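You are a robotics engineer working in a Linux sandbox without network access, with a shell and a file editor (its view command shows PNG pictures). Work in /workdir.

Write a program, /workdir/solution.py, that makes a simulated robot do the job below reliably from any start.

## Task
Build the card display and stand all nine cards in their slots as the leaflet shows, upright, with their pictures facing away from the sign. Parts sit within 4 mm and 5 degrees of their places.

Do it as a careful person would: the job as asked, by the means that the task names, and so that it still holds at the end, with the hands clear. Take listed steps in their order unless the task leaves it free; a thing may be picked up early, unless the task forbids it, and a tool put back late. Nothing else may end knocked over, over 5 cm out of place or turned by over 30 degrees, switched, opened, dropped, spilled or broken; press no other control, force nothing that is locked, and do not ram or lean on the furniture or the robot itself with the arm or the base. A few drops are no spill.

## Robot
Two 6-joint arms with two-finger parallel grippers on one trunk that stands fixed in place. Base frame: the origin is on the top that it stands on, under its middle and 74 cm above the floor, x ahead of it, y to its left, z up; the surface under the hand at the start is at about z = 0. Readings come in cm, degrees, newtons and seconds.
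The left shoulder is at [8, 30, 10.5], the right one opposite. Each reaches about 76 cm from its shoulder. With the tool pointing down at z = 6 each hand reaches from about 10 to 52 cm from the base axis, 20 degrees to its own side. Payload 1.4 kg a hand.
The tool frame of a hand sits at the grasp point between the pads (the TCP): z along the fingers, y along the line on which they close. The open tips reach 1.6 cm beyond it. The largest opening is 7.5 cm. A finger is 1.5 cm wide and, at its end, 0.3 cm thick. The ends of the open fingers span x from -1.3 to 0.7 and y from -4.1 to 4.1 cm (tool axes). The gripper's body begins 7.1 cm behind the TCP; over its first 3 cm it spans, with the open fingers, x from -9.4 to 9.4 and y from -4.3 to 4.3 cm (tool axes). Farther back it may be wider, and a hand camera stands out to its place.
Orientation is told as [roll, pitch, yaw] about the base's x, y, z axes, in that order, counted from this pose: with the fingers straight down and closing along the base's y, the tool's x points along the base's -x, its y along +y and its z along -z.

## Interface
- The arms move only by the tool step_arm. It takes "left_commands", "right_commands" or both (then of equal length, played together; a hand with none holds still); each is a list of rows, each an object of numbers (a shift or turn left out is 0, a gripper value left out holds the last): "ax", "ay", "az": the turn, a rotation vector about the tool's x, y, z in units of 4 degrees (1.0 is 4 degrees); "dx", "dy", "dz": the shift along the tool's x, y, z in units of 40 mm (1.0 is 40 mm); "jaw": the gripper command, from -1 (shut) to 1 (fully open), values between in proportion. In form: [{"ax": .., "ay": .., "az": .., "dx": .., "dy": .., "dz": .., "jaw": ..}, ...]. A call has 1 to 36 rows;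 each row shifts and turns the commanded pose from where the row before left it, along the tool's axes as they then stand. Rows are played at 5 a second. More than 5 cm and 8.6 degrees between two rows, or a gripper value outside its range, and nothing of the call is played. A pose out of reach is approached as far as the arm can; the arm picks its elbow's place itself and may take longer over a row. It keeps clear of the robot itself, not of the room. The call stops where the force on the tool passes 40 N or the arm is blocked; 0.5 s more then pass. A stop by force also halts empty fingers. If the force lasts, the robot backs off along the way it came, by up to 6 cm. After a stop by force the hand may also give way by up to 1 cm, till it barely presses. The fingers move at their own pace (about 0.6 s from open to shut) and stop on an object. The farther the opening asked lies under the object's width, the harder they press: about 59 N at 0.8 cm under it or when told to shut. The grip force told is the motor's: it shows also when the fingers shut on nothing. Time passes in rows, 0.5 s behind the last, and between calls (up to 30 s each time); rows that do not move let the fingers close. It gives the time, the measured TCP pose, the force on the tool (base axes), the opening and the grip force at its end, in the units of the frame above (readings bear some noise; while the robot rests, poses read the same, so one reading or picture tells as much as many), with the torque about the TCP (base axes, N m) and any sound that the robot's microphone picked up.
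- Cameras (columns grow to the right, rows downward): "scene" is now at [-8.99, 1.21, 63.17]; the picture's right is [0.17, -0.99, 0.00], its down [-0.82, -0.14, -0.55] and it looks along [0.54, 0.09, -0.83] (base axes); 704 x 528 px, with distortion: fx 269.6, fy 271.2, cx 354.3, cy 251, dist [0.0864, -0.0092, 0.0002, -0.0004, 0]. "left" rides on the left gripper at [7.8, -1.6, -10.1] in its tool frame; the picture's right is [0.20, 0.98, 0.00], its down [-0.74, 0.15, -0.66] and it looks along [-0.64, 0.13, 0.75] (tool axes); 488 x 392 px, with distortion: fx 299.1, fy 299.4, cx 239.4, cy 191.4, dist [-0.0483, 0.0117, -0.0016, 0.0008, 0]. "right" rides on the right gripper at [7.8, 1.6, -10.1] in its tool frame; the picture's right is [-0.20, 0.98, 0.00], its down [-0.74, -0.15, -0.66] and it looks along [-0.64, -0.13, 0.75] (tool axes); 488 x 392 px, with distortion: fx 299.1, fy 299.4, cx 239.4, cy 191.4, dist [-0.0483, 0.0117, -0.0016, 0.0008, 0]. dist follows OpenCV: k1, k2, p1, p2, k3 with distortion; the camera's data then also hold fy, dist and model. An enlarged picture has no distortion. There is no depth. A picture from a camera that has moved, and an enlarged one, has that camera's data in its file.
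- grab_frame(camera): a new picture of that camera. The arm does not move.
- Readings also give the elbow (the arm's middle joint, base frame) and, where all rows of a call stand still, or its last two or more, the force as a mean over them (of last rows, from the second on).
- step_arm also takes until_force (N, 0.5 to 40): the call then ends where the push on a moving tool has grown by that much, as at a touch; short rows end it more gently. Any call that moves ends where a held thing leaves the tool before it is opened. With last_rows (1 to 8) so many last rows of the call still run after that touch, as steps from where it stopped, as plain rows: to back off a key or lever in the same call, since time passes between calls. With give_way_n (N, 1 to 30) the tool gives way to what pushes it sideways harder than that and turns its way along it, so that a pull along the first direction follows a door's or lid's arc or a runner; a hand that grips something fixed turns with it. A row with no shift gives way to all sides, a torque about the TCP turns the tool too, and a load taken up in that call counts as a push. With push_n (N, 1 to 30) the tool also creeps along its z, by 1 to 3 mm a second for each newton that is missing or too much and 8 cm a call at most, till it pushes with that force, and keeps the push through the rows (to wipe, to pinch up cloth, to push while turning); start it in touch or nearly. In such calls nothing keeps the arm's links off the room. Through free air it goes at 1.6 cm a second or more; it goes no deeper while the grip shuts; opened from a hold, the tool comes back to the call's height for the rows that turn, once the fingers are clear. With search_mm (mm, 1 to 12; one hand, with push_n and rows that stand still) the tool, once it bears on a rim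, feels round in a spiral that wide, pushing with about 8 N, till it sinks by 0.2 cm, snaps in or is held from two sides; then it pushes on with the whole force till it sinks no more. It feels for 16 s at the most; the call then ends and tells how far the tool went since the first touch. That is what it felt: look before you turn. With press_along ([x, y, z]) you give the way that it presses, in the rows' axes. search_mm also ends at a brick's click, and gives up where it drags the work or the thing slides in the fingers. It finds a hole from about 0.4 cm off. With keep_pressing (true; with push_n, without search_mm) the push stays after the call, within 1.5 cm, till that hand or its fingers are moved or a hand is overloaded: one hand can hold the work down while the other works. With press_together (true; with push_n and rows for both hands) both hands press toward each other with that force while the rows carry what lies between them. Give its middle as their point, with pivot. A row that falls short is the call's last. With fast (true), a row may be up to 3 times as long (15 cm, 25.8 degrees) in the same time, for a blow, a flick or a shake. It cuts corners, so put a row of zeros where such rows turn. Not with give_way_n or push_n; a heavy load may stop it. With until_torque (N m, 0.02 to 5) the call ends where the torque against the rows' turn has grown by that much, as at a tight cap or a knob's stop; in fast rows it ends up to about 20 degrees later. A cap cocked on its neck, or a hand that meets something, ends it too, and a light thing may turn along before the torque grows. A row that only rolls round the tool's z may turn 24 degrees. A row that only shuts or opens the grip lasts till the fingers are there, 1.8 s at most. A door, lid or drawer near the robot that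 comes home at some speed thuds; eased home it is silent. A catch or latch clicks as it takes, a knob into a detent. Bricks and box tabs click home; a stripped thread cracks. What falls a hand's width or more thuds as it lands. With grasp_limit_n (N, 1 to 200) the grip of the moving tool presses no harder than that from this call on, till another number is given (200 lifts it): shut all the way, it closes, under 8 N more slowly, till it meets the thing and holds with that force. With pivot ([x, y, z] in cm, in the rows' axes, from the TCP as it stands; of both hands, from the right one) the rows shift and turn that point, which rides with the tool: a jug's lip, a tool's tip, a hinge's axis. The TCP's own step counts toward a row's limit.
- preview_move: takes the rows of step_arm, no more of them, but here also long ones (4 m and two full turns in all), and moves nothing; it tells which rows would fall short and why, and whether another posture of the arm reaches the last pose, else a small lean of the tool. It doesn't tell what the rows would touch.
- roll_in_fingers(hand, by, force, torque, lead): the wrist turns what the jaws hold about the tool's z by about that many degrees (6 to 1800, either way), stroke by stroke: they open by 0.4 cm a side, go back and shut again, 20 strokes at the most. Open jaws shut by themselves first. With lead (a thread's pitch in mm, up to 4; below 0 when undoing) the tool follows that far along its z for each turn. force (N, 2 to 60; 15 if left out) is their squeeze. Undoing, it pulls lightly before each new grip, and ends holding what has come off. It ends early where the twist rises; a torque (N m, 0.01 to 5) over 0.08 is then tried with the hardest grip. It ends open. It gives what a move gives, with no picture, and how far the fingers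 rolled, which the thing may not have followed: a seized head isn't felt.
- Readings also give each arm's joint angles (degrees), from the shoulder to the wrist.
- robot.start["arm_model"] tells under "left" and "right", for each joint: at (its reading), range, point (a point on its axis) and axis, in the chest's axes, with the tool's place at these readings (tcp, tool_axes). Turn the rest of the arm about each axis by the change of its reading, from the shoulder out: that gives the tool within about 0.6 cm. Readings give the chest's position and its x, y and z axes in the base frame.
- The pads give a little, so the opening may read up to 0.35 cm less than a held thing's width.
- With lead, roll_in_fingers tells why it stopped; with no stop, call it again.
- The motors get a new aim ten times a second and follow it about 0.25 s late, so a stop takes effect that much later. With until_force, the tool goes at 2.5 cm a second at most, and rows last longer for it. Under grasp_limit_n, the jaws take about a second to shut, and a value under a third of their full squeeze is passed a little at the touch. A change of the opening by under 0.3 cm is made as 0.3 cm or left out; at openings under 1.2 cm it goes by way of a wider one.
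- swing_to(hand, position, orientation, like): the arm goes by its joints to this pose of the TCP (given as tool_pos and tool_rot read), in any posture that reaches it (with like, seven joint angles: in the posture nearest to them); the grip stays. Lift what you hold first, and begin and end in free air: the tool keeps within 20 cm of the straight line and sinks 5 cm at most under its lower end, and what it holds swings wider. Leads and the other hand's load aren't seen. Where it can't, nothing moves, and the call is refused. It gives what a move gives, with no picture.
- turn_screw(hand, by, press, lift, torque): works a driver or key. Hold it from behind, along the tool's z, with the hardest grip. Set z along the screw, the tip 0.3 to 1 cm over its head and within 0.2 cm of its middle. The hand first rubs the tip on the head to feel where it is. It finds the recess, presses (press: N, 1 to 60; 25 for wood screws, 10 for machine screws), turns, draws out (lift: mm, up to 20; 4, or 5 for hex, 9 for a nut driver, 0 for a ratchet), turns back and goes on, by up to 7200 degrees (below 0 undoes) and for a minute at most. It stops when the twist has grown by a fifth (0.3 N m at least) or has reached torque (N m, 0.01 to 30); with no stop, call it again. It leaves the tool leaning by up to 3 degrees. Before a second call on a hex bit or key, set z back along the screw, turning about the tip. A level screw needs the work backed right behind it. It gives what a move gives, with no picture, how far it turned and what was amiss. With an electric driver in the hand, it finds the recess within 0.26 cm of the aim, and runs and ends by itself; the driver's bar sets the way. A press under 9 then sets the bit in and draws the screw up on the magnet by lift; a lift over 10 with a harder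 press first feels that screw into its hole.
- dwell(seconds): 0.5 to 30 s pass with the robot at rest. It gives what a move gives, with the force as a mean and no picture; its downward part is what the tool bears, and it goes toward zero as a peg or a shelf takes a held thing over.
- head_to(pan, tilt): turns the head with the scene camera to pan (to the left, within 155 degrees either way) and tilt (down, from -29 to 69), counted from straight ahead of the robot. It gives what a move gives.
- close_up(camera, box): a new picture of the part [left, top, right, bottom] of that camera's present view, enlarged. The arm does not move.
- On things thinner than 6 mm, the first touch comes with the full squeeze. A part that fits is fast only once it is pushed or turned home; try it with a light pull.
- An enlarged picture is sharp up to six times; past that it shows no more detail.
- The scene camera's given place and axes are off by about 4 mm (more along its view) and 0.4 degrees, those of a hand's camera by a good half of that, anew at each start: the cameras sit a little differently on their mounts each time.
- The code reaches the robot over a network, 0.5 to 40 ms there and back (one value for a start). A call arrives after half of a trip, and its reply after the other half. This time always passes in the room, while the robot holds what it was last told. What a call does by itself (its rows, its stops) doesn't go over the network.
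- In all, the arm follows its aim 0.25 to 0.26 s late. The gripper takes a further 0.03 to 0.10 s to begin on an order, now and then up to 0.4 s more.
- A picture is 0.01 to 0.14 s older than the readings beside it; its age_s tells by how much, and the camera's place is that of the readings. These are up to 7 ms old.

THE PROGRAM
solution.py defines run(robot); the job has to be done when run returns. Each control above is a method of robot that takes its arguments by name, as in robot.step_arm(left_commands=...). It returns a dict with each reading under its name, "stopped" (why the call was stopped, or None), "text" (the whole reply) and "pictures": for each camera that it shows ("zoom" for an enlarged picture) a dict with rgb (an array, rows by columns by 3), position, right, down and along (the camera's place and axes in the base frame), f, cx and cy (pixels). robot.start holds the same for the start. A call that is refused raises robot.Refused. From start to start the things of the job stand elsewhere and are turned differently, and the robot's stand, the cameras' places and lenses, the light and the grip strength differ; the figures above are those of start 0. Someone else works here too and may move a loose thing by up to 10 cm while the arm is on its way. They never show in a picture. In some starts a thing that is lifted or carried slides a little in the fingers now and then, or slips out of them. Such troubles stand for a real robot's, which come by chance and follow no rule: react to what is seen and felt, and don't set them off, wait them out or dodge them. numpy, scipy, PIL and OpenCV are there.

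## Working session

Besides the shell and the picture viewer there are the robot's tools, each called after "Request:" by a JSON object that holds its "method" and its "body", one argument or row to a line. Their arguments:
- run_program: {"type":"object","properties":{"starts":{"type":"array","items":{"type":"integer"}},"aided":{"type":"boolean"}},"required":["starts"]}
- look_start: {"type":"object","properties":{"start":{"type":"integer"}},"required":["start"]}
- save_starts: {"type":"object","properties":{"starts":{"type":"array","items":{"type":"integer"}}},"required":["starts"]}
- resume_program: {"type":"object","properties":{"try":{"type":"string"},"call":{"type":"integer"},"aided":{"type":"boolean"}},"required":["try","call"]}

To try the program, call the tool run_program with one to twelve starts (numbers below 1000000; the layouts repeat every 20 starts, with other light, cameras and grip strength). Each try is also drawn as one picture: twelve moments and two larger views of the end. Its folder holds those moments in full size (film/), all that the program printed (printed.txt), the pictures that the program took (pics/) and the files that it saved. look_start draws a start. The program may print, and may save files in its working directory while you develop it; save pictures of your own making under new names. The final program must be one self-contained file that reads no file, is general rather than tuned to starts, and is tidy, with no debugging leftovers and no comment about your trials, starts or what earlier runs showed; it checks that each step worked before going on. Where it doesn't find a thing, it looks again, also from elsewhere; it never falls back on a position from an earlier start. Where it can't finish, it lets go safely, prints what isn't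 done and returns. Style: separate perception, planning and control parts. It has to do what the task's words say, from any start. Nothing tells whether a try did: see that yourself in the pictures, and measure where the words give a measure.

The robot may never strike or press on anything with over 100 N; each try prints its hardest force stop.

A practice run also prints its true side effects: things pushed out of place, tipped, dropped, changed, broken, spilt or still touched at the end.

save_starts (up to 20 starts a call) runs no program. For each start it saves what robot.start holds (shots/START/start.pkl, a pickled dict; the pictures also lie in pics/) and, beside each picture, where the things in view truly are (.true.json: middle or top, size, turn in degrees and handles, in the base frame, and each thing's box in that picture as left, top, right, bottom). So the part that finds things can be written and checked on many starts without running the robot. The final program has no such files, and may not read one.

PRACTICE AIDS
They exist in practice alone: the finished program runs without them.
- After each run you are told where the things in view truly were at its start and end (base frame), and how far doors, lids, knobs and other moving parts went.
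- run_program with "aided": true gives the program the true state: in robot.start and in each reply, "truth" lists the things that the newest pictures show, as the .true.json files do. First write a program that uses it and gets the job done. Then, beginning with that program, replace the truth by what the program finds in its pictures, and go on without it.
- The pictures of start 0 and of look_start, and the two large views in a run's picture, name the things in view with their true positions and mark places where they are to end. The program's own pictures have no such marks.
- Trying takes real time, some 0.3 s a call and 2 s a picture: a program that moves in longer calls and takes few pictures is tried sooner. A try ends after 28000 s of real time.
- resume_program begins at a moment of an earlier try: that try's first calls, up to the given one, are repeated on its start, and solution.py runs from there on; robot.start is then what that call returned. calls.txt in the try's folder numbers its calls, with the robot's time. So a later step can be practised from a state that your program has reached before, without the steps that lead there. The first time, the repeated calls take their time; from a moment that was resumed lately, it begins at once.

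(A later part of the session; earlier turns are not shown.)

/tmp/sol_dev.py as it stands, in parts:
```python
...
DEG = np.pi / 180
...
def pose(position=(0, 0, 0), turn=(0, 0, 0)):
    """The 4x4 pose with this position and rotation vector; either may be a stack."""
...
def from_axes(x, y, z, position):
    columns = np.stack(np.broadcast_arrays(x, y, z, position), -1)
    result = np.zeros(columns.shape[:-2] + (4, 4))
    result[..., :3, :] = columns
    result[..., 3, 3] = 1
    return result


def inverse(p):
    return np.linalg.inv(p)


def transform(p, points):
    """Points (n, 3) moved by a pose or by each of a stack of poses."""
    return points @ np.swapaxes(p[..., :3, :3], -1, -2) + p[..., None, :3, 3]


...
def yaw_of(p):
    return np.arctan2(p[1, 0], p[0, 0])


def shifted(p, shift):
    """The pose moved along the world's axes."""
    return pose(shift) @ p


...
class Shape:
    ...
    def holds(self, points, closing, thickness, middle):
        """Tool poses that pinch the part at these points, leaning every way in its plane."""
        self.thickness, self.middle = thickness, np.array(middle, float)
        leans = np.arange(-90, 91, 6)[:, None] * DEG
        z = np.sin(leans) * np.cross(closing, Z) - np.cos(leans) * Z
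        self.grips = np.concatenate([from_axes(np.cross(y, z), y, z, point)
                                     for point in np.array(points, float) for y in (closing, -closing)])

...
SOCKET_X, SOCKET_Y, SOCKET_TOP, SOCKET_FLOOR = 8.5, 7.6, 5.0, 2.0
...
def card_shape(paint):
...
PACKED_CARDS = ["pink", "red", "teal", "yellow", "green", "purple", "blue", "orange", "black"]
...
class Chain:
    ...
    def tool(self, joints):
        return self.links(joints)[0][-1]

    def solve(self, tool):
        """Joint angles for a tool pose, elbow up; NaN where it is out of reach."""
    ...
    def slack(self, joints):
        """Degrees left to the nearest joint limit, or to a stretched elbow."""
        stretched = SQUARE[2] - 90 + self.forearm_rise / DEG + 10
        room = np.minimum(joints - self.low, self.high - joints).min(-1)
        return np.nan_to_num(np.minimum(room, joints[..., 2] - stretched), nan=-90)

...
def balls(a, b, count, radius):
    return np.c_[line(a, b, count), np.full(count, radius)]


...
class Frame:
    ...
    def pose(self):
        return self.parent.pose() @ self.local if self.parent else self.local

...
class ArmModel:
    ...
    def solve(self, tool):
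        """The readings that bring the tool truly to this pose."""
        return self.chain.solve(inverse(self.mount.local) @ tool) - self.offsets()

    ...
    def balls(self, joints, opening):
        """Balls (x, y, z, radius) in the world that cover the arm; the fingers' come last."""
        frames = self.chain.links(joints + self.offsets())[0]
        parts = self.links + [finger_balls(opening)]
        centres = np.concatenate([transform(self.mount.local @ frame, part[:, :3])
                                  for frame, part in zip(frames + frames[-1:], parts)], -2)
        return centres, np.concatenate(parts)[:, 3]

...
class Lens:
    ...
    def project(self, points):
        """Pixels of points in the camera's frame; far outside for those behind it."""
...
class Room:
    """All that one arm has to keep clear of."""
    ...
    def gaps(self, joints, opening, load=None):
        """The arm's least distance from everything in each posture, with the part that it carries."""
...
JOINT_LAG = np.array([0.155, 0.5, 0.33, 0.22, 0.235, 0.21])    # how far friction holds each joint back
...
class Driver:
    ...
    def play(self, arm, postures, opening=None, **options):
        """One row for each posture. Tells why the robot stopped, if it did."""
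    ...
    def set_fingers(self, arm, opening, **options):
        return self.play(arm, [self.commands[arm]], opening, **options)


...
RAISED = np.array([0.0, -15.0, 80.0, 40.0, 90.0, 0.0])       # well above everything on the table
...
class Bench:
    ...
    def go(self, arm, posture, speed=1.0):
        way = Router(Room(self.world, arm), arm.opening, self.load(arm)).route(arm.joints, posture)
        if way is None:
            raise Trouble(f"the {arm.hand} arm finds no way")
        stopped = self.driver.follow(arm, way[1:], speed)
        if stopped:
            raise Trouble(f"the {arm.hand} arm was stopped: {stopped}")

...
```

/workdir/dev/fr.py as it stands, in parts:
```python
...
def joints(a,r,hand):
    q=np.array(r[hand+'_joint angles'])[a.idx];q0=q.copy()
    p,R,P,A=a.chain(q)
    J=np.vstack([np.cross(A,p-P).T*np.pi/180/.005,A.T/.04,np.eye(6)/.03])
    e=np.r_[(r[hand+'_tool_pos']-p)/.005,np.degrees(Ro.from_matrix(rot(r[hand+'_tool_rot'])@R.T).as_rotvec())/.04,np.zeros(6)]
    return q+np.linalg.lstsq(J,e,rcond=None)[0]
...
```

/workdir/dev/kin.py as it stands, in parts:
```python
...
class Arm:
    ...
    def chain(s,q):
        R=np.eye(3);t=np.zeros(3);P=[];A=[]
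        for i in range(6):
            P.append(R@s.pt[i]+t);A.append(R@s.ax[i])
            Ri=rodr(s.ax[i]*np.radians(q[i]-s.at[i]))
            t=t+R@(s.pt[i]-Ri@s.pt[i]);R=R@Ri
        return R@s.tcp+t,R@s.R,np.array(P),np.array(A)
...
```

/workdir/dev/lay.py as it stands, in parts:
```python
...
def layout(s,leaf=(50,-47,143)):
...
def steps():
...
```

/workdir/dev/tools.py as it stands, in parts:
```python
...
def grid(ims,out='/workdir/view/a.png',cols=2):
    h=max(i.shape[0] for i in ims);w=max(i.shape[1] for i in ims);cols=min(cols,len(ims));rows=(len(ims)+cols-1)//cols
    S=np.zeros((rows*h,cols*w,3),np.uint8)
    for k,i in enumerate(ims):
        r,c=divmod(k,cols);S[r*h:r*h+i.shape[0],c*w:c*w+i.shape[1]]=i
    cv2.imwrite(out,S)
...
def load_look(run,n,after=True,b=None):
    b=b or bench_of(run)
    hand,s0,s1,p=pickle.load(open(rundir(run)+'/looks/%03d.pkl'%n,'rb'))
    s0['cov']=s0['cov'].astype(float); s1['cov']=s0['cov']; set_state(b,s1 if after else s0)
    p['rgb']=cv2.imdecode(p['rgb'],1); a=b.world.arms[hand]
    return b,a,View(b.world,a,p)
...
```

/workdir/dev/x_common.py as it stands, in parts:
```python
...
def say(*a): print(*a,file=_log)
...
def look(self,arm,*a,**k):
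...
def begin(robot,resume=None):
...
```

```bash
cd /workdir/dev; cat build.py tools.py show.py x_common.py lay.py x_meas2.py t3.py x_survey.py
```

```text
import glob,sys
files=sorted(glob.glob('/workdir/src/[0-9]*.py'))
extra=sys.argv[1:]
s=''.join(open(f).read() for f in files+extra).rstrip()+'\n'
open('/workdir/solution.py','w').write(s)
import sys,json,glob,pickle,os,time
_src=''.join(open(f).read() for f in sorted(glob.glob('/workdir/src/[0-9]*.py'))+['/workdir/dev/x_common.py'])
open('/tmp/sol_dev.py','w').write(_src); sys.path.insert(0,'/tmp')
from sol_dev import *
import sol_dev
def load(f):
    c=json.load(open(f.replace('.png','.json')))
    c={k:(np.array(v) if isinstance(v,list) else v) for k,v in c.items()}
    c['rgb']=cv2.imread(f)[:,:,::-1].copy(); return c
def grid(ims,out='/workdir/view/a.png',cols=2):
    h=max(i.shape[0] for i in ims);w=max(i.shape[1] for i in ims);cols=min(cols,len(ims));rows=(len(ims)+cols-1)//cols
    S=np.zeros((rows*h,cols*w,3),np.uint8)
    for k,i in enumerate(ims):
        r,c=divmod(k,cols);S[r*h:r*h+i.shape[0],c*w:c*w+i.shape[1]]=i
    cv2.imwrite(out,S)
def rundir(r): return sorted(glob.glob(f'/workdir/runs/{r}*'))[-1]
class Dummy:
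    Refused=Exception
    def __init__(s,start): s.start=start
def bench_of(run): return Bench(Dummy(pickle.load(open(rundir(run)+'/start.pkl','rb'))))
def load_look(run,n,after=True,b=None):
    b=b or bench_of(run)
    hand,s0,s1,p=pickle.load(open(rundir(run)+'/looks/%03d.pkl'%n,'rb'))
    s0['cov']=s0['cov'].astype(float); s1['cov']=s0['cov']; set_state(b,s1 if after else s0)
    p['rgb']=cv2.imdecode(p['rgb'],1); a=b.world.arms[hand]
    return b,a,View(b.world,a,p)
def looks_of(run): return sorted(int(os.path.basename(f)[:-4]) for f in glob.glob(rundir(run)+'/looks/*.pkl'))
def raw(v,s=1): return cv2.resize(np.clip(v.rgb[:,:,::-1],0,255).astype(np.uint8),None,fx=s,fy=s,interpolation=cv2.INTER_CUBIC)
def rectify(v,frame,xr,yr,s=30,step=1):
    xs=np.arange(xr[0]*s,xr[1]*s)/s;ys=np.arange(yr[1]*s,yr[0]*s,-1)/s
    P=np.stack(np.broadcast_arrays(xs[None],ys[:,None],0),-1).reshape(-1,3)
    px=v.project(transform(inverse(v.camera.pose())@frame,P)).reshape(len(ys),len(xs),2)
    im=np.clip(v.colours(px)[:,:,::-1],0,255).astype(np.uint8).copy();im[~v.inside(px,0)]=0
    for x in np.arange(np.ceil(xr[0]/step)*step,xr[1],step):
        u=int(round((x-xr[0])*s));cv2.putText(im,'%g'%x,(u-5,10),0,.33,(255,255,0),1)
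        for y in np.arange(np.ceil(yr[0]/step)*step,yr[1],step):
            w=int(round((yr[1]-y)*s));cv2.circle(im,(u,w),1,(255,0,0),-1);cv2.putText(im,'%g'%y,(0,w+4),0,.33,(255,255,0),1)
    return im
from tools import *
run,cols,s=sys.argv[1],int(sys.argv[2]),float(sys.argv[3]);ims=[];b=bench_of(run)
for n in sys.argv[4:]:
    _,a,v=load_look(run,int(n.rstrip('rb')),not n.endswith('b'),b)
    im=raw(v,s) if n.endswith('r') else overlay(b.world,v,s=s);cv2.putText(im,n+a.hand[0],(4,16),0,.55,(0,255,255),2);ims.append(im)
grid(ims,cols=cols)


import pickle, time, os, sys
np.set_printoptions(precision=2, suppress=True, linewidth=220)
_log=open('log.txt','w',buffering=1) if os.path.basename(os.path.dirname(os.getcwd()))=='runs' else sys.stdout
def say(*a): print(*a,file=_log)
def overlay(world,view,things=None,s=1.5):
    im=cv2.resize(np.clip(view.rgb[:,:,::-1],0,255).astype(np.uint8),None,fx=s,fy=s,interpolation=cv2.INTER_CUBIC)
    things=things or world.things()
    if not things: return im
    sm=Samples(world,view,things,4.0)
    if len(sm.rows)==0: return im
    off,st=sm.candidates(2.0);f=(st*(np.abs(off)<1)).max(1)
    for p,k,w in zip(sm.pixels,f,sm.weight):
        cv2.circle(im,tuple(np.rint(((p+.5)*s-.5)*8).astype(int)),6,(0,255,0) if k>.4 else (0,255,255) if k>.2 else (255,0,255) if w>.4 else (255,160,0),-1,cv2.LINE_AA,3)
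    return im
def state_of(b):
    w=b.world
    return dict(frames=[(f.name,w.frames.index(f.parent) if f.parent else None,f.local.copy(),f.known) for f in w.frames],cov=w.covariance.copy(),
                arms={h:(a.joints.copy(),a.opening,a.balance.copy(),b.driver.commands[a].copy(),a.given_camera) for h,a in w.arms.items()})
def set_state(b,s):
    w=b.world
    for f,(n,p,l,k) in zip(w.frames,s['frames']): f.name,f.parent,f.local,f.known=n,(None if p is None else w.frames[p]),l,k
    w.covariance=s['cov'].copy()
    for h,a in w.arms.items(): a.joints,a.opening,a.balance,b.driver.commands[a],a.given_camera=s['arms'][h]
class Counted:
    def __init__(s,robot): s._r,s.n,s.start,s.Refused=robot,0,robot.start,robot.Refused
    def __getattr__(s,name):
        def call(**k):
            r=getattr(s._r,name)(**k); s.n+=1; return r
        return call
_look=Bench.look
def look(self,arm,*a,**k):
    os.makedirs('looks',exist_ok=True)
    pic=self.driver.picture; keep={}
    def picture(*a,**k):
        p=pic(*a,**k); keep['p']=p; keep['s']=state_of(self); return p
    self.driver.picture=picture
    r=_look(self,arm,*a,**k); self.driver.picture=pic
    n=self.driver.robot.n
    p=dict(keep['p']); p['rgb']=cv2.imencode('.png',p['rgb'])[1]
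    s1=state_of(self); s1['cov']=None; keep['s']['cov']=keep['s']['cov'].astype(np.float32)
    pickle.dump((arm.hand,keep['s'],s1,p),open('looks/%03d.pkl'%n,'wb'))
    say('  [%d] look'%n,arm.hand,' '.join('%s %d/%.2f%s'%(g.name,f.total,f.overall,'' if f.good else 'X') for g,f in r[1].items() if f.total>5))
    return r
Bench.look=look
def checkpoint(b,name):
    pickle.dump((b.driver.robot.n,state_of(b)),open('cp_%s.pkl'%name,'wb')); say('checkpoint',name,b.driver.robot.n)
def begin(robot,resume=None):
    robot=Counted(robot)
    if resume:
        run,name=resume
        robot.start=pickle.load(open(f'/workdir/runs/{run}/start.pkl','rb'))
    pickle.dump(robot.start,open('start.pkl','wb'))
    b=Bench(robot)
    if resume:
        robot.n,s=pickle.load(open(f'/workdir/runs/{run}/cp_{name}.pkl','rb')); set_state(b,s)
    return b
def report(b):
    say([(g.name,g.local[:2,3],round(yaw_of(g.local)/DEG,1)) for g in b.roots])
    for a in b.world.arms.values(): say(a.hand,a.zeros.local,a.mount.local[:3,3],turn_of(a.mount.local)/DEG,(inverse(a.given_camera)@a.camera.local)[:3,3],np.sqrt(np.diag(b.world.covariance))[a.camera.unknowns][3:])
from tools import *
def truth(s):
    T={}
    for c in('scene','left','right'):
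        for t in json.load(open(f'/workdir/shots/{s}/pics/000_{c}.true.json'))['things']:
            T[(t['name'],tuple(t['centre']))]=t
    return lambda n:[pose([*t['centre'][:2],0],[0,0,t['yaw']*DEG]) for k,t in sorted(T.items()) if k[0]==n]
def layout(s,leaf=(50,-47,143)):
    d=pickle.load(open(f'/workdir/shots/{s}/start.pkl','rb'));g=truth(s)
    w=World(d);sp=spread(.05,.5,.1,.02)
    base=w.add('base',None,g('display base')[0],sp,base_shape())
    tray=w.add('tray',None,g('red tree card')[0],sp,white_tray_shape())
    P={}
    for (x,y),c in zip(CARD_HOLDERS,PACKED_CARDS): P[c]=w.add(c,tray,pose([x,y,.7]),sp,card_shape(c))
    for k,(x,y) in enumerate(SIDE_HOLDERS): P['side%d'%k]=w.add('side',tray,pose([x,y,.5]),sp,side_shape())
    for k,(x,y) in enumerate(POST_HOLDERS): P['post%d'%k]=w.add('post',tray,pose([x,y,.5]),sp,post_shape())
    mat=w.add('mat',None,g('card shelf')[1],sp,green_tray_shape())
    for k,y in enumerate(SHELF_PLACES): P['shelf%d'%k]=w.add('shelf',mat,pose([0,y,.5]),sp,shelf_shape())
    P['sign']=w.add('sign',mat,pose([0,SIGN_PLACE,.5]),sp,sign_shape())
    w.add('leaflet',None,pose([*leaf[:2],0],[0,0,leaf[2]*DEG]),sp,leaflet_shape())
    return w,base,tray,mat,P
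def steps():
    S=[('side0',pose([-12,SLOT_Y,.5]),2,2.5),('side1',pose([12,SLOT_Y,.5]),2,2.5)]
    S+=[('shelf%d'%k,pose([0,SLOT_Y+(k-1)*4.5,.5+STEP_TOPS[k]]),1.5,3) for k in range(3)]
    S+=[('post%d'%k,pose([(2*k-1)*8.5,7.6,2]),3.6,3.6) for k in range(2)]
    S+=[('sign',pose([0,7.6,19.5]),1.5,3)]
    for r in (2,1,0):
        for c in range(3): S.append((LEAFLET[r][c],pose([(c-1)*7.3,SLOT_Y+(r-1)*4.5,.5+STEP_TOPS[r]+.4]),1.8,1.8))
    return S

def closeup(b,arm,point,dist,zoom,prefer):
    o=viewpoints(Room(b.world,arm),point,dist,b.random,200)
    if not len(o): say('no view',point); return
    back=unit((arm.true_tool(o)@arm.camera.local)[:,:3,3]-point)
    b.go(arm,o[np.argmax(back@unit(np.array(prefer,float)))]); b.look(arm)
    u,v=arm.lens.project(transform(inverse(arm.camera.pose()),point[None]))[0]
    w,h=244/zoom,196/zoom; u=np.clip(u,w,488-w); v=np.clip(v,h,392-h)
    say('closeup',point,back[np.argmax(back@unit(np.array(prefer,float)))]); b.look(arm,[int(u-w),int(v-h),int(u+w),int(v+h)])
def run(robot):
    b=begin(robot,('014_start1','cal'))
    at=lambda f,*p:transform(f.pose(),np.array([p or (0,0,0)],float))[0]
    way=lambda f,*p:f.pose()[:3,:3]@np.array(p,float)
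    R,L=b.right,b.left
    closeup(b,R,at(b.shelves[0],10,0,1.6),(14,25),5,(0,0,1))
    closeup(b,R,at(b.shelves[0],10,0,1.6),(14,25),5,way(b.shelves[1],1,0,1))
    closeup(b,R,at(b.shelves[0],10,0,1.6),(14,25),5,way(b.shelves[1],0,-.5,1))
    closeup(b,R,at(b.base,-12,4,2),(14,22),4,way(b.base,0,1,1))
    b.go(R,RAISED)
    for q,op,view in (([-35,20,100,45,90,0],7.5,(0,1,0)),([-35,20,100,45,90,0],2.2,(0,1,0)),([-35,20,100,10,90,90],2.2,None),([-35,20,100,10,90,-90],2.2,None),([-35,20,100,10,90,-90],7.5,None)):
        b.go(L,np.array(q,float)); b.driver.set_fingers(L,op)
        p=at(L.tool,-2,0,-9)
        side=np.cross(Z,unit((p-L.chain.foot)*(1,1,0)))*-1
        closeup(b,R,p,(30,50),1.3,side)
    b.go(R,RAISED);b.go(L,RAISED)
from lay import *
for s in map(int,sys.argv[1:]):
    w,base,tray,mat,P=layout(s);print('layout',s,np.round(yaw_of(base.local)/DEG))
    for n,loc,r0,r1 in steps():
        part=P[n];o='%-7s'%n;t=time.time()
        for a in w.arms.values():
            room=Room(w,a,[part],False)
            A=rate_station(room,part.shape,Station(part.pose(),r0),part.shape.grips)
            B=rate_station(room,part.shape,Station(base.pose()@loc,r1),part.shape.grips)
            m=A[0]+B[0];k=m.argmax();g=part.shape.grips[k]
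            o+=' | %s %3d %3d %3d '%(a.hand[0],np.isfinite(A[0]).sum(),np.isfinite(B[0]).sum(),np.isfinite(m).sum())
            o+=('lean %2.0f gap %.1f %.1f sl %2.0f %2.0f'%(np.arccos(-g[2,2])/DEG,A[3][k],B[3][k],A[4][k],B[4][k]) if np.isfinite(m[k]) else ' '*28)
        print(o,'%.1f'%(time.time()-t))
        part.parent,part.local=base,loc


import pickle, time
np.set_printoptions(precision=2, suppress=True, linewidth=200)
def overlay(world,view,things=None,s=1.5):
    im=cv2.resize(np.clip(view.rgb[:,:,::-1],0,255).astype(np.uint8),None,fx=s,fy=s,interpolation=cv2.INTER_CUBIC)
    things=things or world.things()
    if not things: return im
    sm=Samples(world,view,things,4.0)
    if len(sm.rows)==0: return im
    off,st=sm.candidates(2.0);f=(st*(np.abs(off)<1)).max(1)
    for p,k,w in zip(sm.pixels,f,sm.weight):
        cv2.circle(im,tuple(np.rint(((p+.5)*s-.5)*8).astype(int)),6,(0,255,0) if k>.4 else (0,255,255) if k>.2 else (255,0,255) if w>.4 else (255,160,0),-1,cv2.LINE_AA,3)
    return im

def run(robot):
    import os
    print(os.getcwd(), os.path.exists('/workdir/NOTES.md'), os.cpu_count())
    w=World(robot.start); d=Driver(robot,w); rnd=np.random.default_rng(0)
    for a in w.arms.values():
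        d.follow(a,[np.array([a.joints[0],5,75,60,90,0.]),np.array([a.joints[0],-15,80,40,90,0.])]); d.anchor(a)
    log=[]
    for hand,targets in (('right',[(45,-10),(45,-10),(65,-30),(45,-45),(25,10),(45,-10),(45,-45)]),('left',[(45,-10),(25,10),(25,10),(45,-10),(45,-45)])):
        a=w.arms[hand]
        for t in targets:
            room=Room(w,a)
            c=viewpoints(room,np.r_[t,2.],(32,55),rnd,40,27)
            if not len(c): print('none',t); continue
            down=(a.true_tool(c)@a.camera.local)[:,:3,3]-np.r_[t,2.]
            k=np.argmax(unit(down)[:,2]-0.002*np.linalg.norm((c-a.joints)*LEVERS,axis=1)+rnd.uniform(0,.15,len(c)))
            print(hand,t,len(c),c[k],down[k],d.follow(a,[c[k]]),a.joints-c[k])
            p=d.picture(a); log.append((hand,{h:(b.joints,b.opening) for h,b in w.arms.items()},p))
        d.follow(a,[np.array([0,-15,80,40,90,0.])])
    pickle.dump((robot.start,log),open('log.pkl','wb'))
```

```bash
cd /workdir; sed -n 178,290p src/40_perception.py; cd dev; python3 show.py 015 2 1 70r 71r 75r 76r; tail -30 ../runs/015*/log.txt
```

```text
class Lens:
    def __init__(self, picture):
        self.focal = np.array([picture["f"], picture.get("fy", picture["f"])])
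        self.centre = np.array([picture["cx"], picture["cy"]])
        self.distortion = np.array(picture.get("dist", np.zeros(5)))
        self.size = np.array(picture["rgb"].shape[1::-1])

    def project(self, points):
        """Pixels of points in the camera's frame; far outside for those behind it."""
        depth = points[..., 2:]
        flat = np.where(depth > 1, points[..., :2] / np.maximum(depth, 1), 9.0)
        k1, k2, p1, p2, _ = self.distortion
        x, y = flat[..., 0], flat[..., 1]
        r2 = np.minimum(x * x + y * y, 2.0)
        gain = 1 + r2 * (k1 + r2 * k2)
        bent = np.stack([x * gain + 2 * p1 * x * y + p2 * (r2 + 2 * x * x),
                         y * gain + 2 * p2 * x * y + p1 * (r2 + 2 * y * y)], -1)
        return self.centre + self.focal * bent

    def inside(self, pixels, border=3):
        return np.all((pixels > border) & (pixels < self.size - 1 - border), -1)


def chroma(rgb):
    """Colour apart from brightness."""
    rgb = np.asarray(rgb, np.float32) + 8
    total = rgb.sum(-1)
    return np.stack([(rgb[..., 0] - rgb[..., 1]) / total, (rgb[..., 1] - rgb[..., 2]) / total], -1)


def likeness(rgb, paints):
    """From 0 to 1: how much these colours look like the paints with these numbers."""
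    wanted = np.array(list(COLOURS.values()), np.float32)[paints]
    reference = chroma(wanted)
    tolerance = 0.035 + 0.22 * np.linalg.norm(reference, axis=-1)
    off = np.linalg.norm(chroma(rgb) - reference, axis=-1) / tolerance
    brighter = np.log((rgb.sum(-1) + 24) / (wanted.sum(-1) + 24))
    return np.exp(-0.5 * (off ** 2 + (np.maximum(np.abs(brighter + 0.1) - 0.5, 0) / 0.25) ** 2))


class Sight:
    """What a hand camera would show."""

    def __init__(self, arm):
        self.camera, self.focal, self.project, self.inside = arm.camera, arm.lens.focal, arm.lens.project, arm.lens.inside


class View(Lens):
    """One picture of a hand camera."""

    def __init__(self, world, arm, picture):
        super().__init__(picture)
        self.camera = arm.camera
        self.rgb = cv2.GaussianBlur(picture["rgb"].astype(np.float32), (0, 0), 0.7) * np.float32(arm.balance)
        pixels = np.stack(np.meshgrid(*(np.arange(4, size + 8, 8) for size in self.size), indexing="ij"), -1)
        rays = np.c_[(pixels.reshape(-1, 2) - self.centre) / self.focal, np.ones(pixels.size // 2)]
        self.rays, self.cells = rays, pixels.shape[:2]
        self.blocked = hidden_by_arms(world, self.camera, transform(self.camera.pose(), 40 * rays)).reshape(self.cells)

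    def covered_by(self, world, things):
        camera, (poses, halves) = self.camera.pose(), world.boxes(things)
        far = transform(camera, 200 * self.rays)
        return hidden_by_boxes(camera[:3, 3], far, poses, halves + 0.3).any(1).reshape(self.cells)

    def shows(self, pixels, covered=False):
        cells = (np.clip(pixels, 0, self.size - 1) / 8).astype(int)
        return self.inside(pixels) & ~(self.blocked | covered)[cells[..., 0], cells[..., 1]]

    def colours(self, pixels):
        if not pixels.size:
            return np.zeros(pixels.shape[:-1] + (3,), np.float32)
        pixels = np.clip(pixels, -9, 2000).astype(np.float32)
        return cv2.remap(self.rgb, pixels[..., 0], pixels[..., 1], cv2.INTER_LINEAR, borderMode=cv2.BORDER_REPLICATE)


def hidden_by_boxes(eye, points, poses, halves):
    """For each point and box: does the box lie between the eye and the point?"""
    to_box = inverse(poses)
    origin, way = transform(to_box, eye[None]), (points - eye) @ np.swapaxes(to_box[:, :3, :3], 1, 2)
    way = np.where(np.abs(way) < 1e-9, 1e-9, way)
    a, b = (-halves[:, None] - origin) / way, (halves[:, None] - origin) / way
    near, far = np.minimum(a, b).max(-1), np.maximum(a, b).min(-1)
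    return ((near < far) & (near < 1) & (far > 0)).T


def hidden_by_planes(eye, points, planes, margin):
    height, rate = planes[:, :3] @ eye + planes[:, 3] - margin, (points - eye) @ planes[:, :3].T
    crossing = -height / np.where(np.abs(rate) < 1e-9, 1e-9, rate)
    near, far = np.where(rate < 0, crossing, 0).max(1), np.where(rate >= 0, crossing, 1).min(1)
    return near < np.minimum(far, 1)


def hidden_by_balls(eye, points, centres, radii):
    way = points - eye
    length = np.linalg.norm(way, axis=1, keepdims=True)
    along = np.clip(way / length @ (centres - eye).T, 0, length)
    across = np.sum((centres - eye) ** 2, 1) - 2 * along * (way / length @ (centres - eye).T) + along ** 2
    return (across < radii ** 2).any(1)


def hidden_by_arms(world, camera, points):
    eye, hidden = camera.pose()[:3, 3], np.zeros(len(points), bool)
    for arm in world.arms.values():
        to_tool = inverse(arm.tool.pose())
        for planes in arm.finger_planes()[:3 if camera is arm.camera else 2]:
            hidden |= hidden_by_planes(transform(to_tool, eye[None])[0], transform(to_tool, points), planes, 0.2)
        centres, radii = arm.balls(arm.joints, arm.opening)
        count = 6 + 8 + 4 if camera is arm.camera else sum(map(len, arm.links))
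        hidden |= hidden_by_balls(eye, points, centres[:count], radii[:count] + 0.2)
    return hidden


def outline_edges(shape, eye):
  [55] look right base 18/0.64 green tray 520/0.94
closeup [ 59.45 -31.3    2.02] [-0.03  0.02  1.  ]
  [56] look right green tray 176/0.63
  [58] look right base 100/0.93 green tray 515/0.91
closeup [ 59.41 -31.12   1.99] [-0.55 -0.39  0.74]
  [59] look right green tray 207/0.68
  [61] look right green tray 604/0.94
closeup [ 59.36 -31.09   2.01] [-0.31  0.35  0.88]
  [62] look right green tray 221/0.64
  [64] look right base 135/0.96 green tray 359/1.00
closeup [ 50.14 -18.92   2.13] [-0.46 -0.51  0.73]
  [65] look right base 105/0.74X
  [70] look right white tray 206/0.84
closeup [38.12 52.04 13.49] [ 0.04 -0.97  0.22]
  [71] look right white tray 23/1.00
  [75] look right white tray 93/0.93
closeup [38.09 52.03 13.44] [ 0.02 -0.96  0.26]
  [76] look right white tray 60/0.95
no view [47.5  55.9  18.68]
no view [44.62 59.8  18.42]
no view [44.61 59.82 18.41]
```

View /workdir/view/a.png

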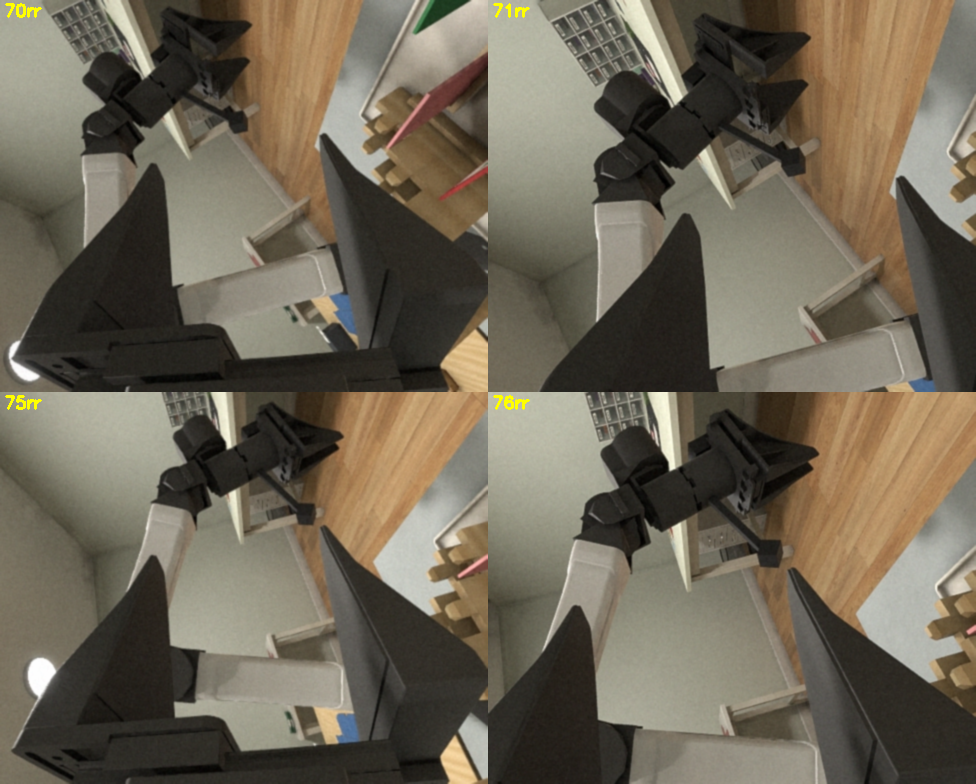

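```bash
cd /workdir/dev; cat > t7.py <<'E'
from tools import *
ims=[]
for n,(x0,y0,w) in ((71,(80,0,260)),(76,(80,0,260))):
    b,a,v=load_look('015',n); L=b.left; s=3
    im=np.clip((v.rgb[:,:,::-1]/255)**0.55*255,0,255).astype(np.uint8); im=cv2.resize(im,None,fx=s,fy=s,interpolation=cv2.INTER_CUBIC)
    plain=im.copy()
    c,r=L.balls(L.joints,L.opening); pc=transform(inverse(a.camera.pose()),c); px=v.project(pc)
    for p,rr,d in zip(px,r,pc[:,2]): cv2.circle(im,tuple(np.rint((p+.5)*s).astype(int)),int(rr/d*v.focal[0]*s),(0,255,0),1)
    print(L.opening, transform(inverse(L.tool.pose()),a.camera.pose()[None,:3,3]))
    ims+=[plain[0:220*s,x0*s:(x0+w)*s],im[0:220*s,x0*s:(x0+w)*s]]
grid(ims,cols=2)
E
python3 t7.py
```

```text
7.49 [[ 21.52 -39.2  -26.53]]
2.18 [[ 21.8  -38.99 -28.24]]
```

View /workdir/view/a.png

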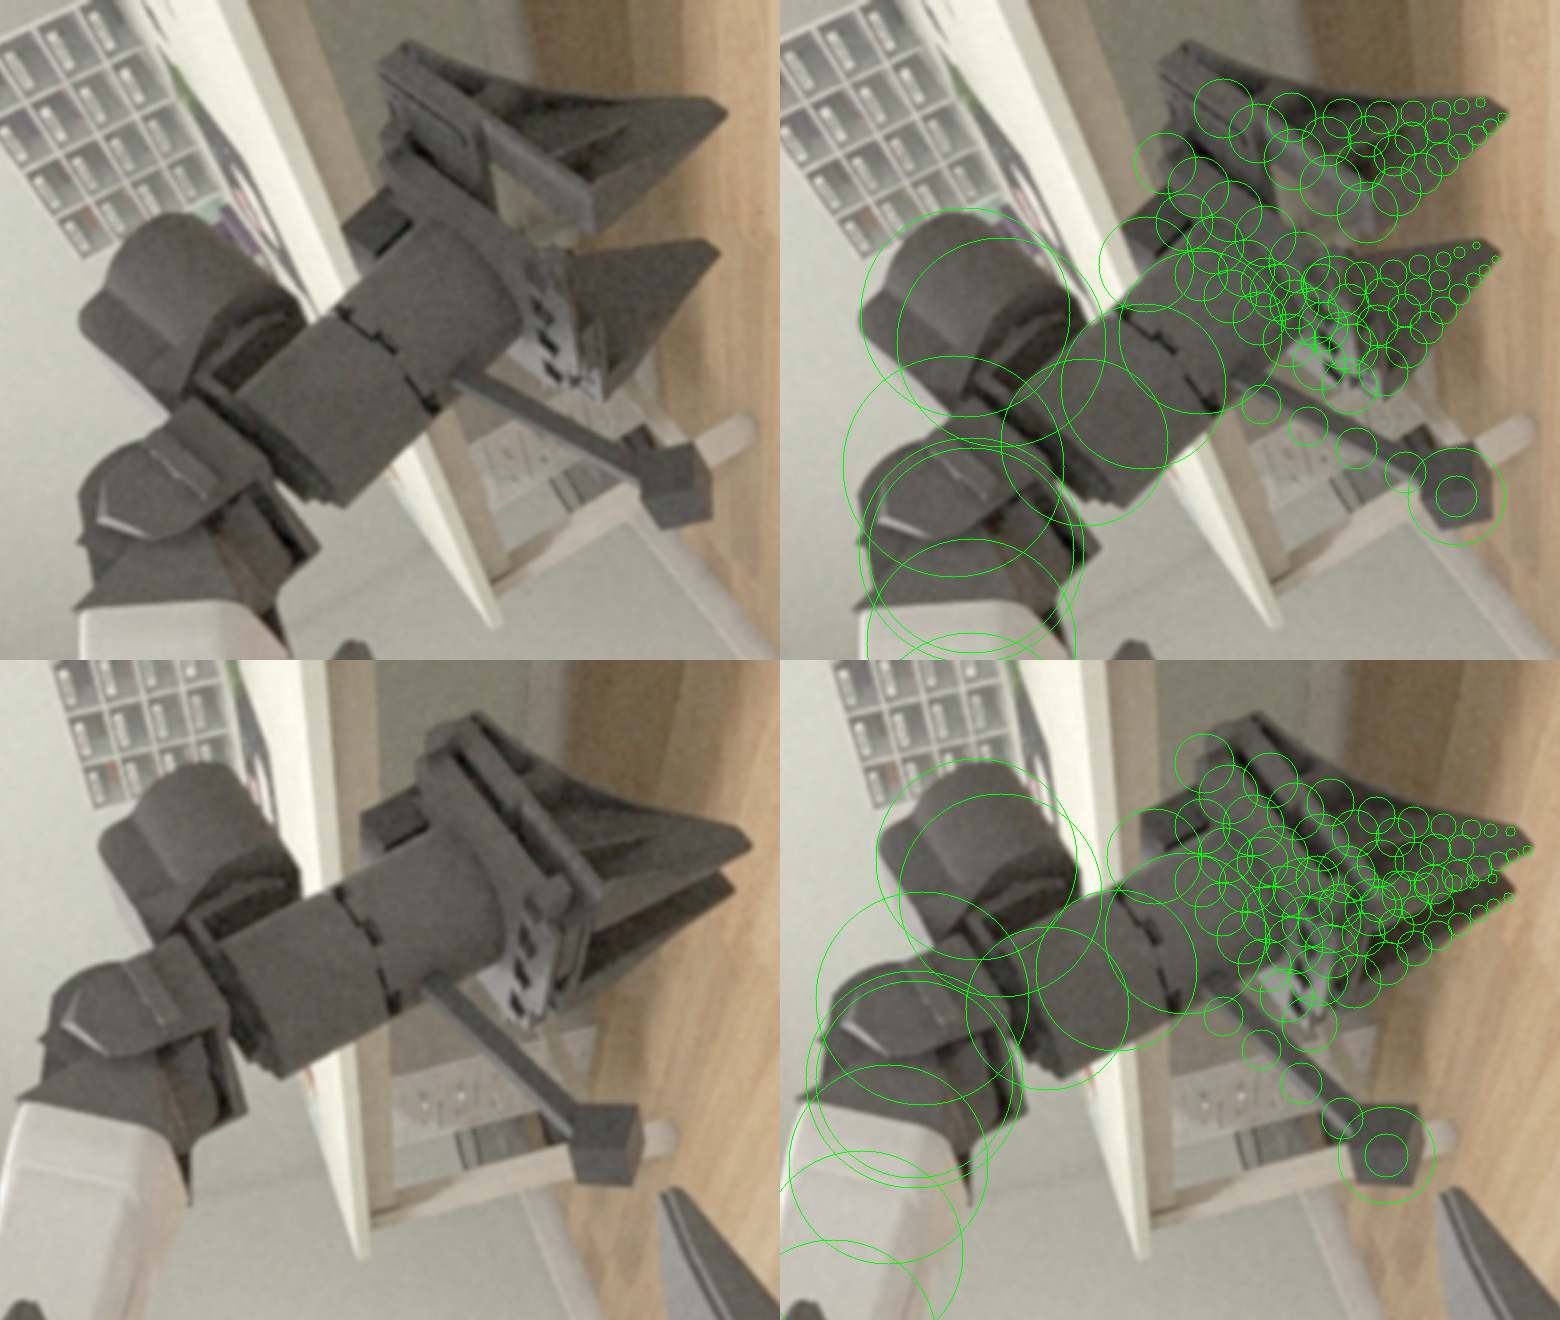

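```bash
cd /workdir/dev; cat > t8.py <<'E'
from lay import *
def cardgrips():
    s=card_shape('red'); s.holds(list(itertools.product((-2.4,-1.2,0,1.2,2.4),[0],(6.,7.3,8.3))),Y,.24,(0,0,4.25)); return s.grips
G=cardgrips()
def feas(w,a,part,where,rise,G,ignore):
    room=Room(w,a,ignore,False); T=where@G
    q0,q1=a.solve(T),a.solve(shifted(T,rise*Z)); sl=np.minimum(a.chain.slack(q0),a.chain.slack(q1))
    ok=np.flatnonzero(sl>2); gap=np.full(len(G),-9.)
    if len(ok): gap[ok]=room.gaps(q0[ok],1.2)
    ok=ok[gap[ok]>.1]
    if len(ok): gap[ok]=np.minimum(gap[ok],room.gaps(q1[ok],.3))
    return gap,sl
lean=np.degrees(np.arctan2(G[:,0,2],-G[:,2,2]))
def desc(gap,sl):
    ok=gap>.15
    if not ok.any(): return ' '*34
    return '%3d lean %3.0f..%3.0f gap %.1f sl %2.0f  '%(ok.sum(),lean[ok].min(),lean[ok].max(),gap[ok].max(),sl[ok].max())
for s in map(int,sys.argv[1:]):
    w,base,tray,mat,P=layout(s);print('layout',s,np.round(yaw_of(base.local)/DEG),base.local[:2,3])
    for a in w.arms.values(): a.chain.low[1]=-45
    S=steps()
    for n,loc,r0,r1 in S[:8]: P[n].parent,P[n].local=base,loc
    cards=[P[c] for c in PACKED_CARDS]
    for n,loc,r0,r1 in S[8:]:
        o='%-7s'%n
        for a in w.arms.values():
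            A=feas(w,a,P[n],P[n].pose(),1.6,G,cards); B=feas(w,a,P[n],base.pose()@shifted(loc,.4*Z),1.2,G,cards)
            o+='| '+a.hand[0]+' '+desc(*A)+desc(*B)+desc(np.minimum(A[0],B[0]),np.minimum(A[1],B[1]))
        print(o)
E
python3 t8.py 1 0 4 7 13
```

```text
layout 1 133.0 [43.4 -8.4]
orange | l                                                                                                       | r 120 lean -30.. 18 gap 4.8 sl 21                                                                      
teal   | l                                                                                                       | r 260 lean -12.. 72 gap 5.5 sl 38                                                                      
black  | l                                                                                                       | r 246 lean -36.. 42 gap 5.4 sl 32                                                                      
green  | l 196 lean -72.. 12 gap 5.6 sl 24                                                                      | r                                   136 lean -72..-24 gap 3.6 sl 23                                    
pink   | l 193 lean -66.. 24 gap 5.6 sl 19                                                                      | r  47 lean  36.. 72 gap 3.3 sl 21   19 lean -60..-30 gap 2.5 sl  7                                    
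purple | l 198 lean -72.. 12 gap 5.6 sl 12                                                                      | r  21 lean  12.. 42 gap 1.9 sl  8                                                                      
red    | l  65 lean -54..-18 gap 5.4 sl  5    1 lean -60..-60 gap 0.8 sl  2                                    | r 202 lean   6.. 72 gap 5.4 sl 33   80 lean -72..-30 gap 3.4 sl 21                                    
blue   | l                                    56 lean -72..-36 gap 3.5 sl  4                                    | r 127 lean -18.. 30 gap 3.9 sl 15    1 lean -42..-42 gap 0.8 sl  3                                    
yellow | l                                   181 lean -90..-12 gap 3.8 sl  8                                    | r 311 lean -18.. 72 gap 5.5 sl 43                                                                      
layout 0 -123.0 [45.8 -7. ]
orange | l                                                                                                       | r 407 lean -30.. 78 gap 5.5 sl 30                                                                      
teal   | l                                                                                                       | r 365 lean -12.. 78 gap 5.7 sl 38    9 lean -36..-30 gap 0.7 sl 24                                    
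black  | l                                                                                                       | r 446 lean -36.. 72 gap 5.5 sl 34  139 lean -90..-18 gap 2.1 sl 48   11 lean -30..-18 gap 1.1 sl  6  
green  | l 195 lean -72.. 12 gap 5.6 sl 24                                                                      | r                                   100 lean -72..-24 gap 3.6 sl 65                                    
pink   | l 195 lean -66.. 24 gap 5.6 sl 19                                                                      | r 116 lean  36.. 78 gap 5.4 sl 22  136 lean -78..-12 gap 3.6 sl 59                                    
purple | l 198 lean -72.. 12 gap 5.6 sl 12                                                                      | r  71 lean  18.. 60 gap 5.4 sl 13  213 lean -90.. -6 gap 4.0 sl 50                                    
red    | l  77 lean -54..-12 gap 5.4 sl  5                                                                      | r 277 lean   6.. 78 gap 5.6 sl 33  119 lean -72..-18 gap 3.6 sl 67                                    
blue   | l                                     7 lean  36.. 54 gap 1.1 sl  5                                    | r 313 lean -18.. 72 gap 5.5 sl 23  155 lean -78.. -6 gap 3.6 sl 59   11 lean -18.. -6 gap 2.6 sl  6  
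yellow | l                                    58 lean  30.. 72 gap 1.0 sl  9                                    | r 396 lean -18.. 78 gap 5.7 sl 43  228 lean -90..  0 gap 4.0 sl 50   20 lean -12..  0 gap 3.4 sl  6  
layout 4 25.0 [45.9 -8.6]
orange | l                                                                                                       | r 195 lean -30.. 42 gap 5.4 sl 27  147 lean  12.. 90 gap 2.1 sl 44   24 lean  18.. 42 gap 0.8 sl 21  
teal   | l                                                                                                       | r 315 lean -12.. 72 gap 5.6 sl 39   13 lean  18.. 36 gap 0.8 sl 34   13 lean  18.. 36 gap 0.8 sl 25  
black  | l                                                                                                       | r 267 lean -36.. 42 gap 5.5 sl 32                                                                      
green  | l 184 lean -72.. 12 gap 5.6 sl 24                                                                      | r                                   216 lean   6.. 90 gap 4.0 sl 48                                    
pink   | l 193 lean -66.. 24 gap 5.6 sl 19                                                                      | r  74 lean  36.. 72 gap 3.5 sl 22  118 lean  12.. 72 gap 3.5 sl 57   16 lean  54.. 72 gap 1.8 sl 14  
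purple | l 164 lean -72..  0 gap 5.6 sl 12                                                                      | r  44 lean  12.. 60 gap 4.5 sl 10   69 lean  24.. 60 gap 3.5 sl 65   20 lean  36.. 60 gap 3.5 sl  9  
red    | l  65 lean -54..-18 gap 5.4 sl  5                                                                      | r 241 lean   6.. 72 gap 5.6 sl 33  223 lean   0.. 90 gap 4.0 sl 51  124 lean  18.. 72 gap 3.6 sl 33  
blue   | l                                                                                                       | r 162 lean -18.. 54 gap 4.6 sl 21  128 lean  12.. 72 gap 3.5 sl 60   65 lean  12.. 54 gap 1.8 sl 21  
yellow | l                                                                                                       | r 337 lean -18.. 72 gap 5.6 sl 43   78 lean  24.. 60 gap 3.5 sl 60   78 lean  24.. 60 gap 3.5 sl 43  
layout 7 59.0 [45.6 -6.1]
orange | l                                                                                                       | r 225 lean -30.. 48 gap 5.5 sl 28  146 lean  12.. 90 gap 2.1 sl 44   16 lean  18.. 42 gap 0.9 sl 21  
teal   | l                                                                                                       | r 325 lean -12.. 72 gap 5.6 sl 39   12 lean  24.. 36 gap 0.8 sl 29   12 lean  24.. 36 gap 0.8 sl 25  
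black  | l                                                                                                       | r 304 lean -36.. 54 gap 5.5 sl 32                                                                      
green  | l 138 lean -72..-12 gap 5.6 sl 24                                                                      | r                                   206 lean   6.. 90 gap 4.0 sl 53                                    
pink   | l 163 lean -66.. 12 gap 5.6 sl 19                                                                      | r  43 lean  36.. 72 gap 3.3 sl 22  106 lean  18.. 72 gap 3.5 sl 60    9 lean  54.. 60 gap 1.4 sl 14  
purple | l 138 lean -72..-12 gap 5.6 sl 12                                                                      | r   7 lean  12.. 42 gap 3.0 sl  8   59 lean  30.. 60 gap 3.5 sl 61    3 lean  36.. 42 gap 0.7 sl  8  
red    | l  65 lean -54..-18 gap 5.4 sl  5                                                                      | r 215 lean   6.. 72 gap 5.6 sl 33  204 lean   6.. 90 gap 4.0 sl 53  110 lean  18.. 72 gap 3.6 sl 33  
blue   | l                                                                                                       | r 132 lean -18.. 42 gap 4.5 sl 20  104 lean  18.. 72 gap 3.5 sl 58   39 lean  18.. 42 gap 3.3 sl 20  
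yellow | l                                                                                                       | r 376 lean -18.. 72 gap 5.6 sl 43   55 lean  30.. 60 gap 3.5 sl 58   55 lean  30.. 60 gap 3.5 sl 42  
layout 13 -155.0 [46.1 -8.3]
orange | l                                                                                                       | r 344 lean -30.. 54 gap 5.5 sl 28    3 lean -36..-36 gap 0.2 sl 24                                    
teal   | l                                                                                                       | r 363 lean -12.. 78 gap 5.6 sl 37   14 lean -36..-18 gap 0.8 sl 34                                    
black  | l                                                                                                       | r 395 lean -42.. 72 gap 5.5 sl 32  147 lean -90..-12 gap 2.1 sl 44   20 lean -30..-12 gap 1.1 sl 10  
green  | l 191 lean -72.. 12 gap 5.6 sl 26                                                                      | r                                    97 lean -72..-24 gap 3.6 sl 67                                    
pink   | l 209 lean -72.. 24 gap 5.6 sl 21                                                                      | r  92 lean  36.. 78 gap 4.5 sl 22  136 lean -78..-12 gap 3.6 sl 58                                    
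purple | l 194 lean -72.. 12 gap 5.6 sl 14                                                                      | r  58 lean  18.. 66 gap 5.3 sl 11  214 lean -90.. -6 gap 4.0 sl 47                                    
red    | l 120 lean -60..  0 gap 5.6 sl  8                                                                      | r 272 lean   6.. 78 gap 5.6 sl 31  103 lean -72..-24 gap 3.6 sl 68                                    
blue   | l                                                                                                       | r 287 lean -18.. 60 gap 5.5 sl 22  145 lean -78..-12 gap 3.6 sl 61    5 lean -18..-12 gap 1.8 sl  4  
yellow | l                                                                                                       | r 399 lean -18.. 72 gap 5.5 sl 43  219 lean -90..  0 gap 4.0 sl 53   17 lean -12..  0 gap 3.4 sl  6  
```

```bash
cd /workdir/dev
cat > x_servo.py <<'E'

def run(robot):
    b=begin(robot,('014_start1','cal'))
    R,L,d=b.right,b.left,b.driver
    b.go(L,RAISED)
    LOG=[]
    def rec(tag):
        r=d.reply; LOG.append((tag,d.commands[R].copy(),R.joints.copy(),np.r_[r['right_torque'],r['right_contact_force']],r['clock'],r['right_width'],r['stopped']))
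    def tool_at(p,yaw,lean=0): return pose(p,yaw*DEG*Z)@pose(turn=-lean*DEG*Y)@from_axes(-X,Y,-Z,(0,0,0))
    rnd=np.random.default_rng(1)
    d.set_fingers(R,0.); rec('shut')
    for p,yaw,lean in (((24,-12,6),48,0),((44,-24,16),10,30)):
        q=R.solve(tool_at(p,yaw,lean)); b.go(R,q); rec('arrive')
        for k in range(3):
            for s in (1,1,1,1,1,1,1,1,-1,-1,-1,-1,-1,-1,-1,-1)[:16]:
                d.play(R,[d.commands[R]+s*(.1,.2,.4)[k]*np.array([1,1,1,1,1,1])]); rec('ramp%d'%k)
        for k in range(6):
            t=q+rnd.normal(0,.7,6)
            d.play(R,[t+s*JOINT_LAG for s in (2,-1.7,1.4,-1.1,.8,-.5,0)]); rec('dither')
    # press on the table
    for lean in (0,30):
        T=tool_at((26,-14,3),48,lean); b.go(R,R.solve(T)); rec('above')
        for z in (2.2,1.6,1.0,0.4,-.2,-.8,-1.4,-2,-1.4,-.8,-.2,.4,1,1.6,2.2,3):
            d.play(R,[R.solve(tool_at((26,-14,z),48,lean))]*1); rec('press'); say(z,R.tool.pose()[:3,3],d.reply['right_contact_force'],d.reply['stopped'])
    pickle.dump(LOG,open('servo.pkl','wb'))
    b.go(R,R.solve(tool_at((30,-14,12),48,0))); d.set_fingers(R,5.)
    sock=transform(b.base.pose(),np.array([[SOCKET_X,SOCKET_Y,4.2]]))[0]
    T=tool_at(sock,90,0); b.go(R,R.solve(shifted(T,4*Z))); b.look(R)
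    d.play(R,[R.solve(shifted(T,h*Z)) for h in (3,2,1,0)]); rec('socket'); d.set_fingers(R,0.); rec('grip'); say(d.reply['text'])
    held=inverse(R.tool.pose())@b.base.pose(); B=b.base.pose()
    goal=pose((38,-9,0),45*DEG*Z)
    for f in np.linspace(0,1,7)[1:]:
        ways=[pose(B[:3,3]+g*(goal[:3,3]-B[:3,3])+np.array([2,-2,0])*np.sin(np.pi*g),(yaw_of(B)+g*(45*DEG-yaw_of(B)))*Z)@inverse(held) for g in np.linspace(f-1/6,f,7)[1:]]
        qs=R.solve(np.array(ways)); say(qs[-1],d.play(R,qs),R.joints-qs[-1],d.reply['right_contact_force'],d.reply['right_torque'],d.reply['right_width']); rec('drag')
    d.set_fingers(R,5.); T=R.tool.pose(); say('expect',(T@held)[:3,3],yaw_of(T@held)/DEG)
    d.play(R,[R.solve(shifted(T,h*Z)) for h in (1,2,4,6)])
    pickle.dump(LOG,open('servo.pkl','wb'))
E
python3 build.py x_common.py x_servo.py
```

```text
(no output)
```

Request:
{"method": "resume_program", "body": {
  "try": "014_start1",
  "call": 53
}}

```text
start 1: the program ran to its end; ended at 300 s after 160 calls; force stops 6, the hardest at 54 N; side effects: none; picture: runs/016_start1/film.png
truly, at the start (base frame, cm): display base middle [43.4, -8.4, 2.5], turned 133.0 degrees; stepped side middle [22.6, 22.3, 6.2], turned 135.0 degrees; sign post middle [10.3, 9.4, 10.5], turned 135.0 degrees; stepped side middle [19.7, 25.1, 6.2], turned 135.0 degrees; sign post middle [10.5, 15.6, 10.5], turned 135.0 degrees; display sign middle [61.3, -20.8, 2.8], turned -138.0 degrees; card shelf middle [74.3, -35.0, 1.3], turned -138.0 degrees; red tree card middle [24.7, 15.1, 5.0], turned 135.0 degrees; blue star card middle [29.1, 7.0, 5.0], turned 135.0 degrees; yellow bauble card middle [17.1, 7.5, 5.0], turned 135.0 degrees; card shelf middle [69.8,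 -30.1, 1.3], turned -138.0 degrees; green heart card middle [36.7, 14.6, 5.0], turned 135.0 degrees; pink snowman card middle [28.6, 18.9, 5.0], turned 135.0 degrees; purple wreath card middle [32.9, 10.8, 5.0], turned 135.0 degrees; card shelf middle [65.4, -25.2, 1.3], turned -138.0 degrees; orange gift card middle [25.2, 3.2, 5.0], turned 135.0 degrees
truly, at the end (base frame, cm): display base middle [44.5, -6.7, 2.5], turned 109.0 degrees; stepped side middle [22.0, 23.3, 6.2], turned 135.0 degrees; sign post middle [9.8, 10.4, 10.5], turned 135.0 degrees; stepped side middle [19.2, 26.2, 6.2], turned 135.0 degrees; sign post middle [10.0, 16.6, 10.5], turned 135.0 degrees; display sign middle [61.3, -20.8, 2.8], turned -138.0 degrees; card shelf middle [74.3, -35.0, 1.3], turned -138.0 degrees; red tree card middle [24.3, 16.2, 5.0], turned 135.0 degrees; blue star card middle [28.6, 8.1, 5.0], turned 135.0 degrees; yellow bauble card middle [16.7, 8.5, 5.0], turned 136.0 degrees; card shelf middle [69.8, -30.1, 1.3], turned -138.0 degrees; green heart card middle [36.2, 15.8, 5.0], turned 135.0 degrees; pink snowman card middle [28.1, 20.1, 5.0], turned 135.0 degrees; purple wreath card middle [32.4, 12.0, 5.0], turned 135.0 degrees; card shelf middle [65.4, -25.2, 1.3], turned -138.0 degrees; orange gift card middle [24.8, 4.3, 5.0], turned 135.0 degrees
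```

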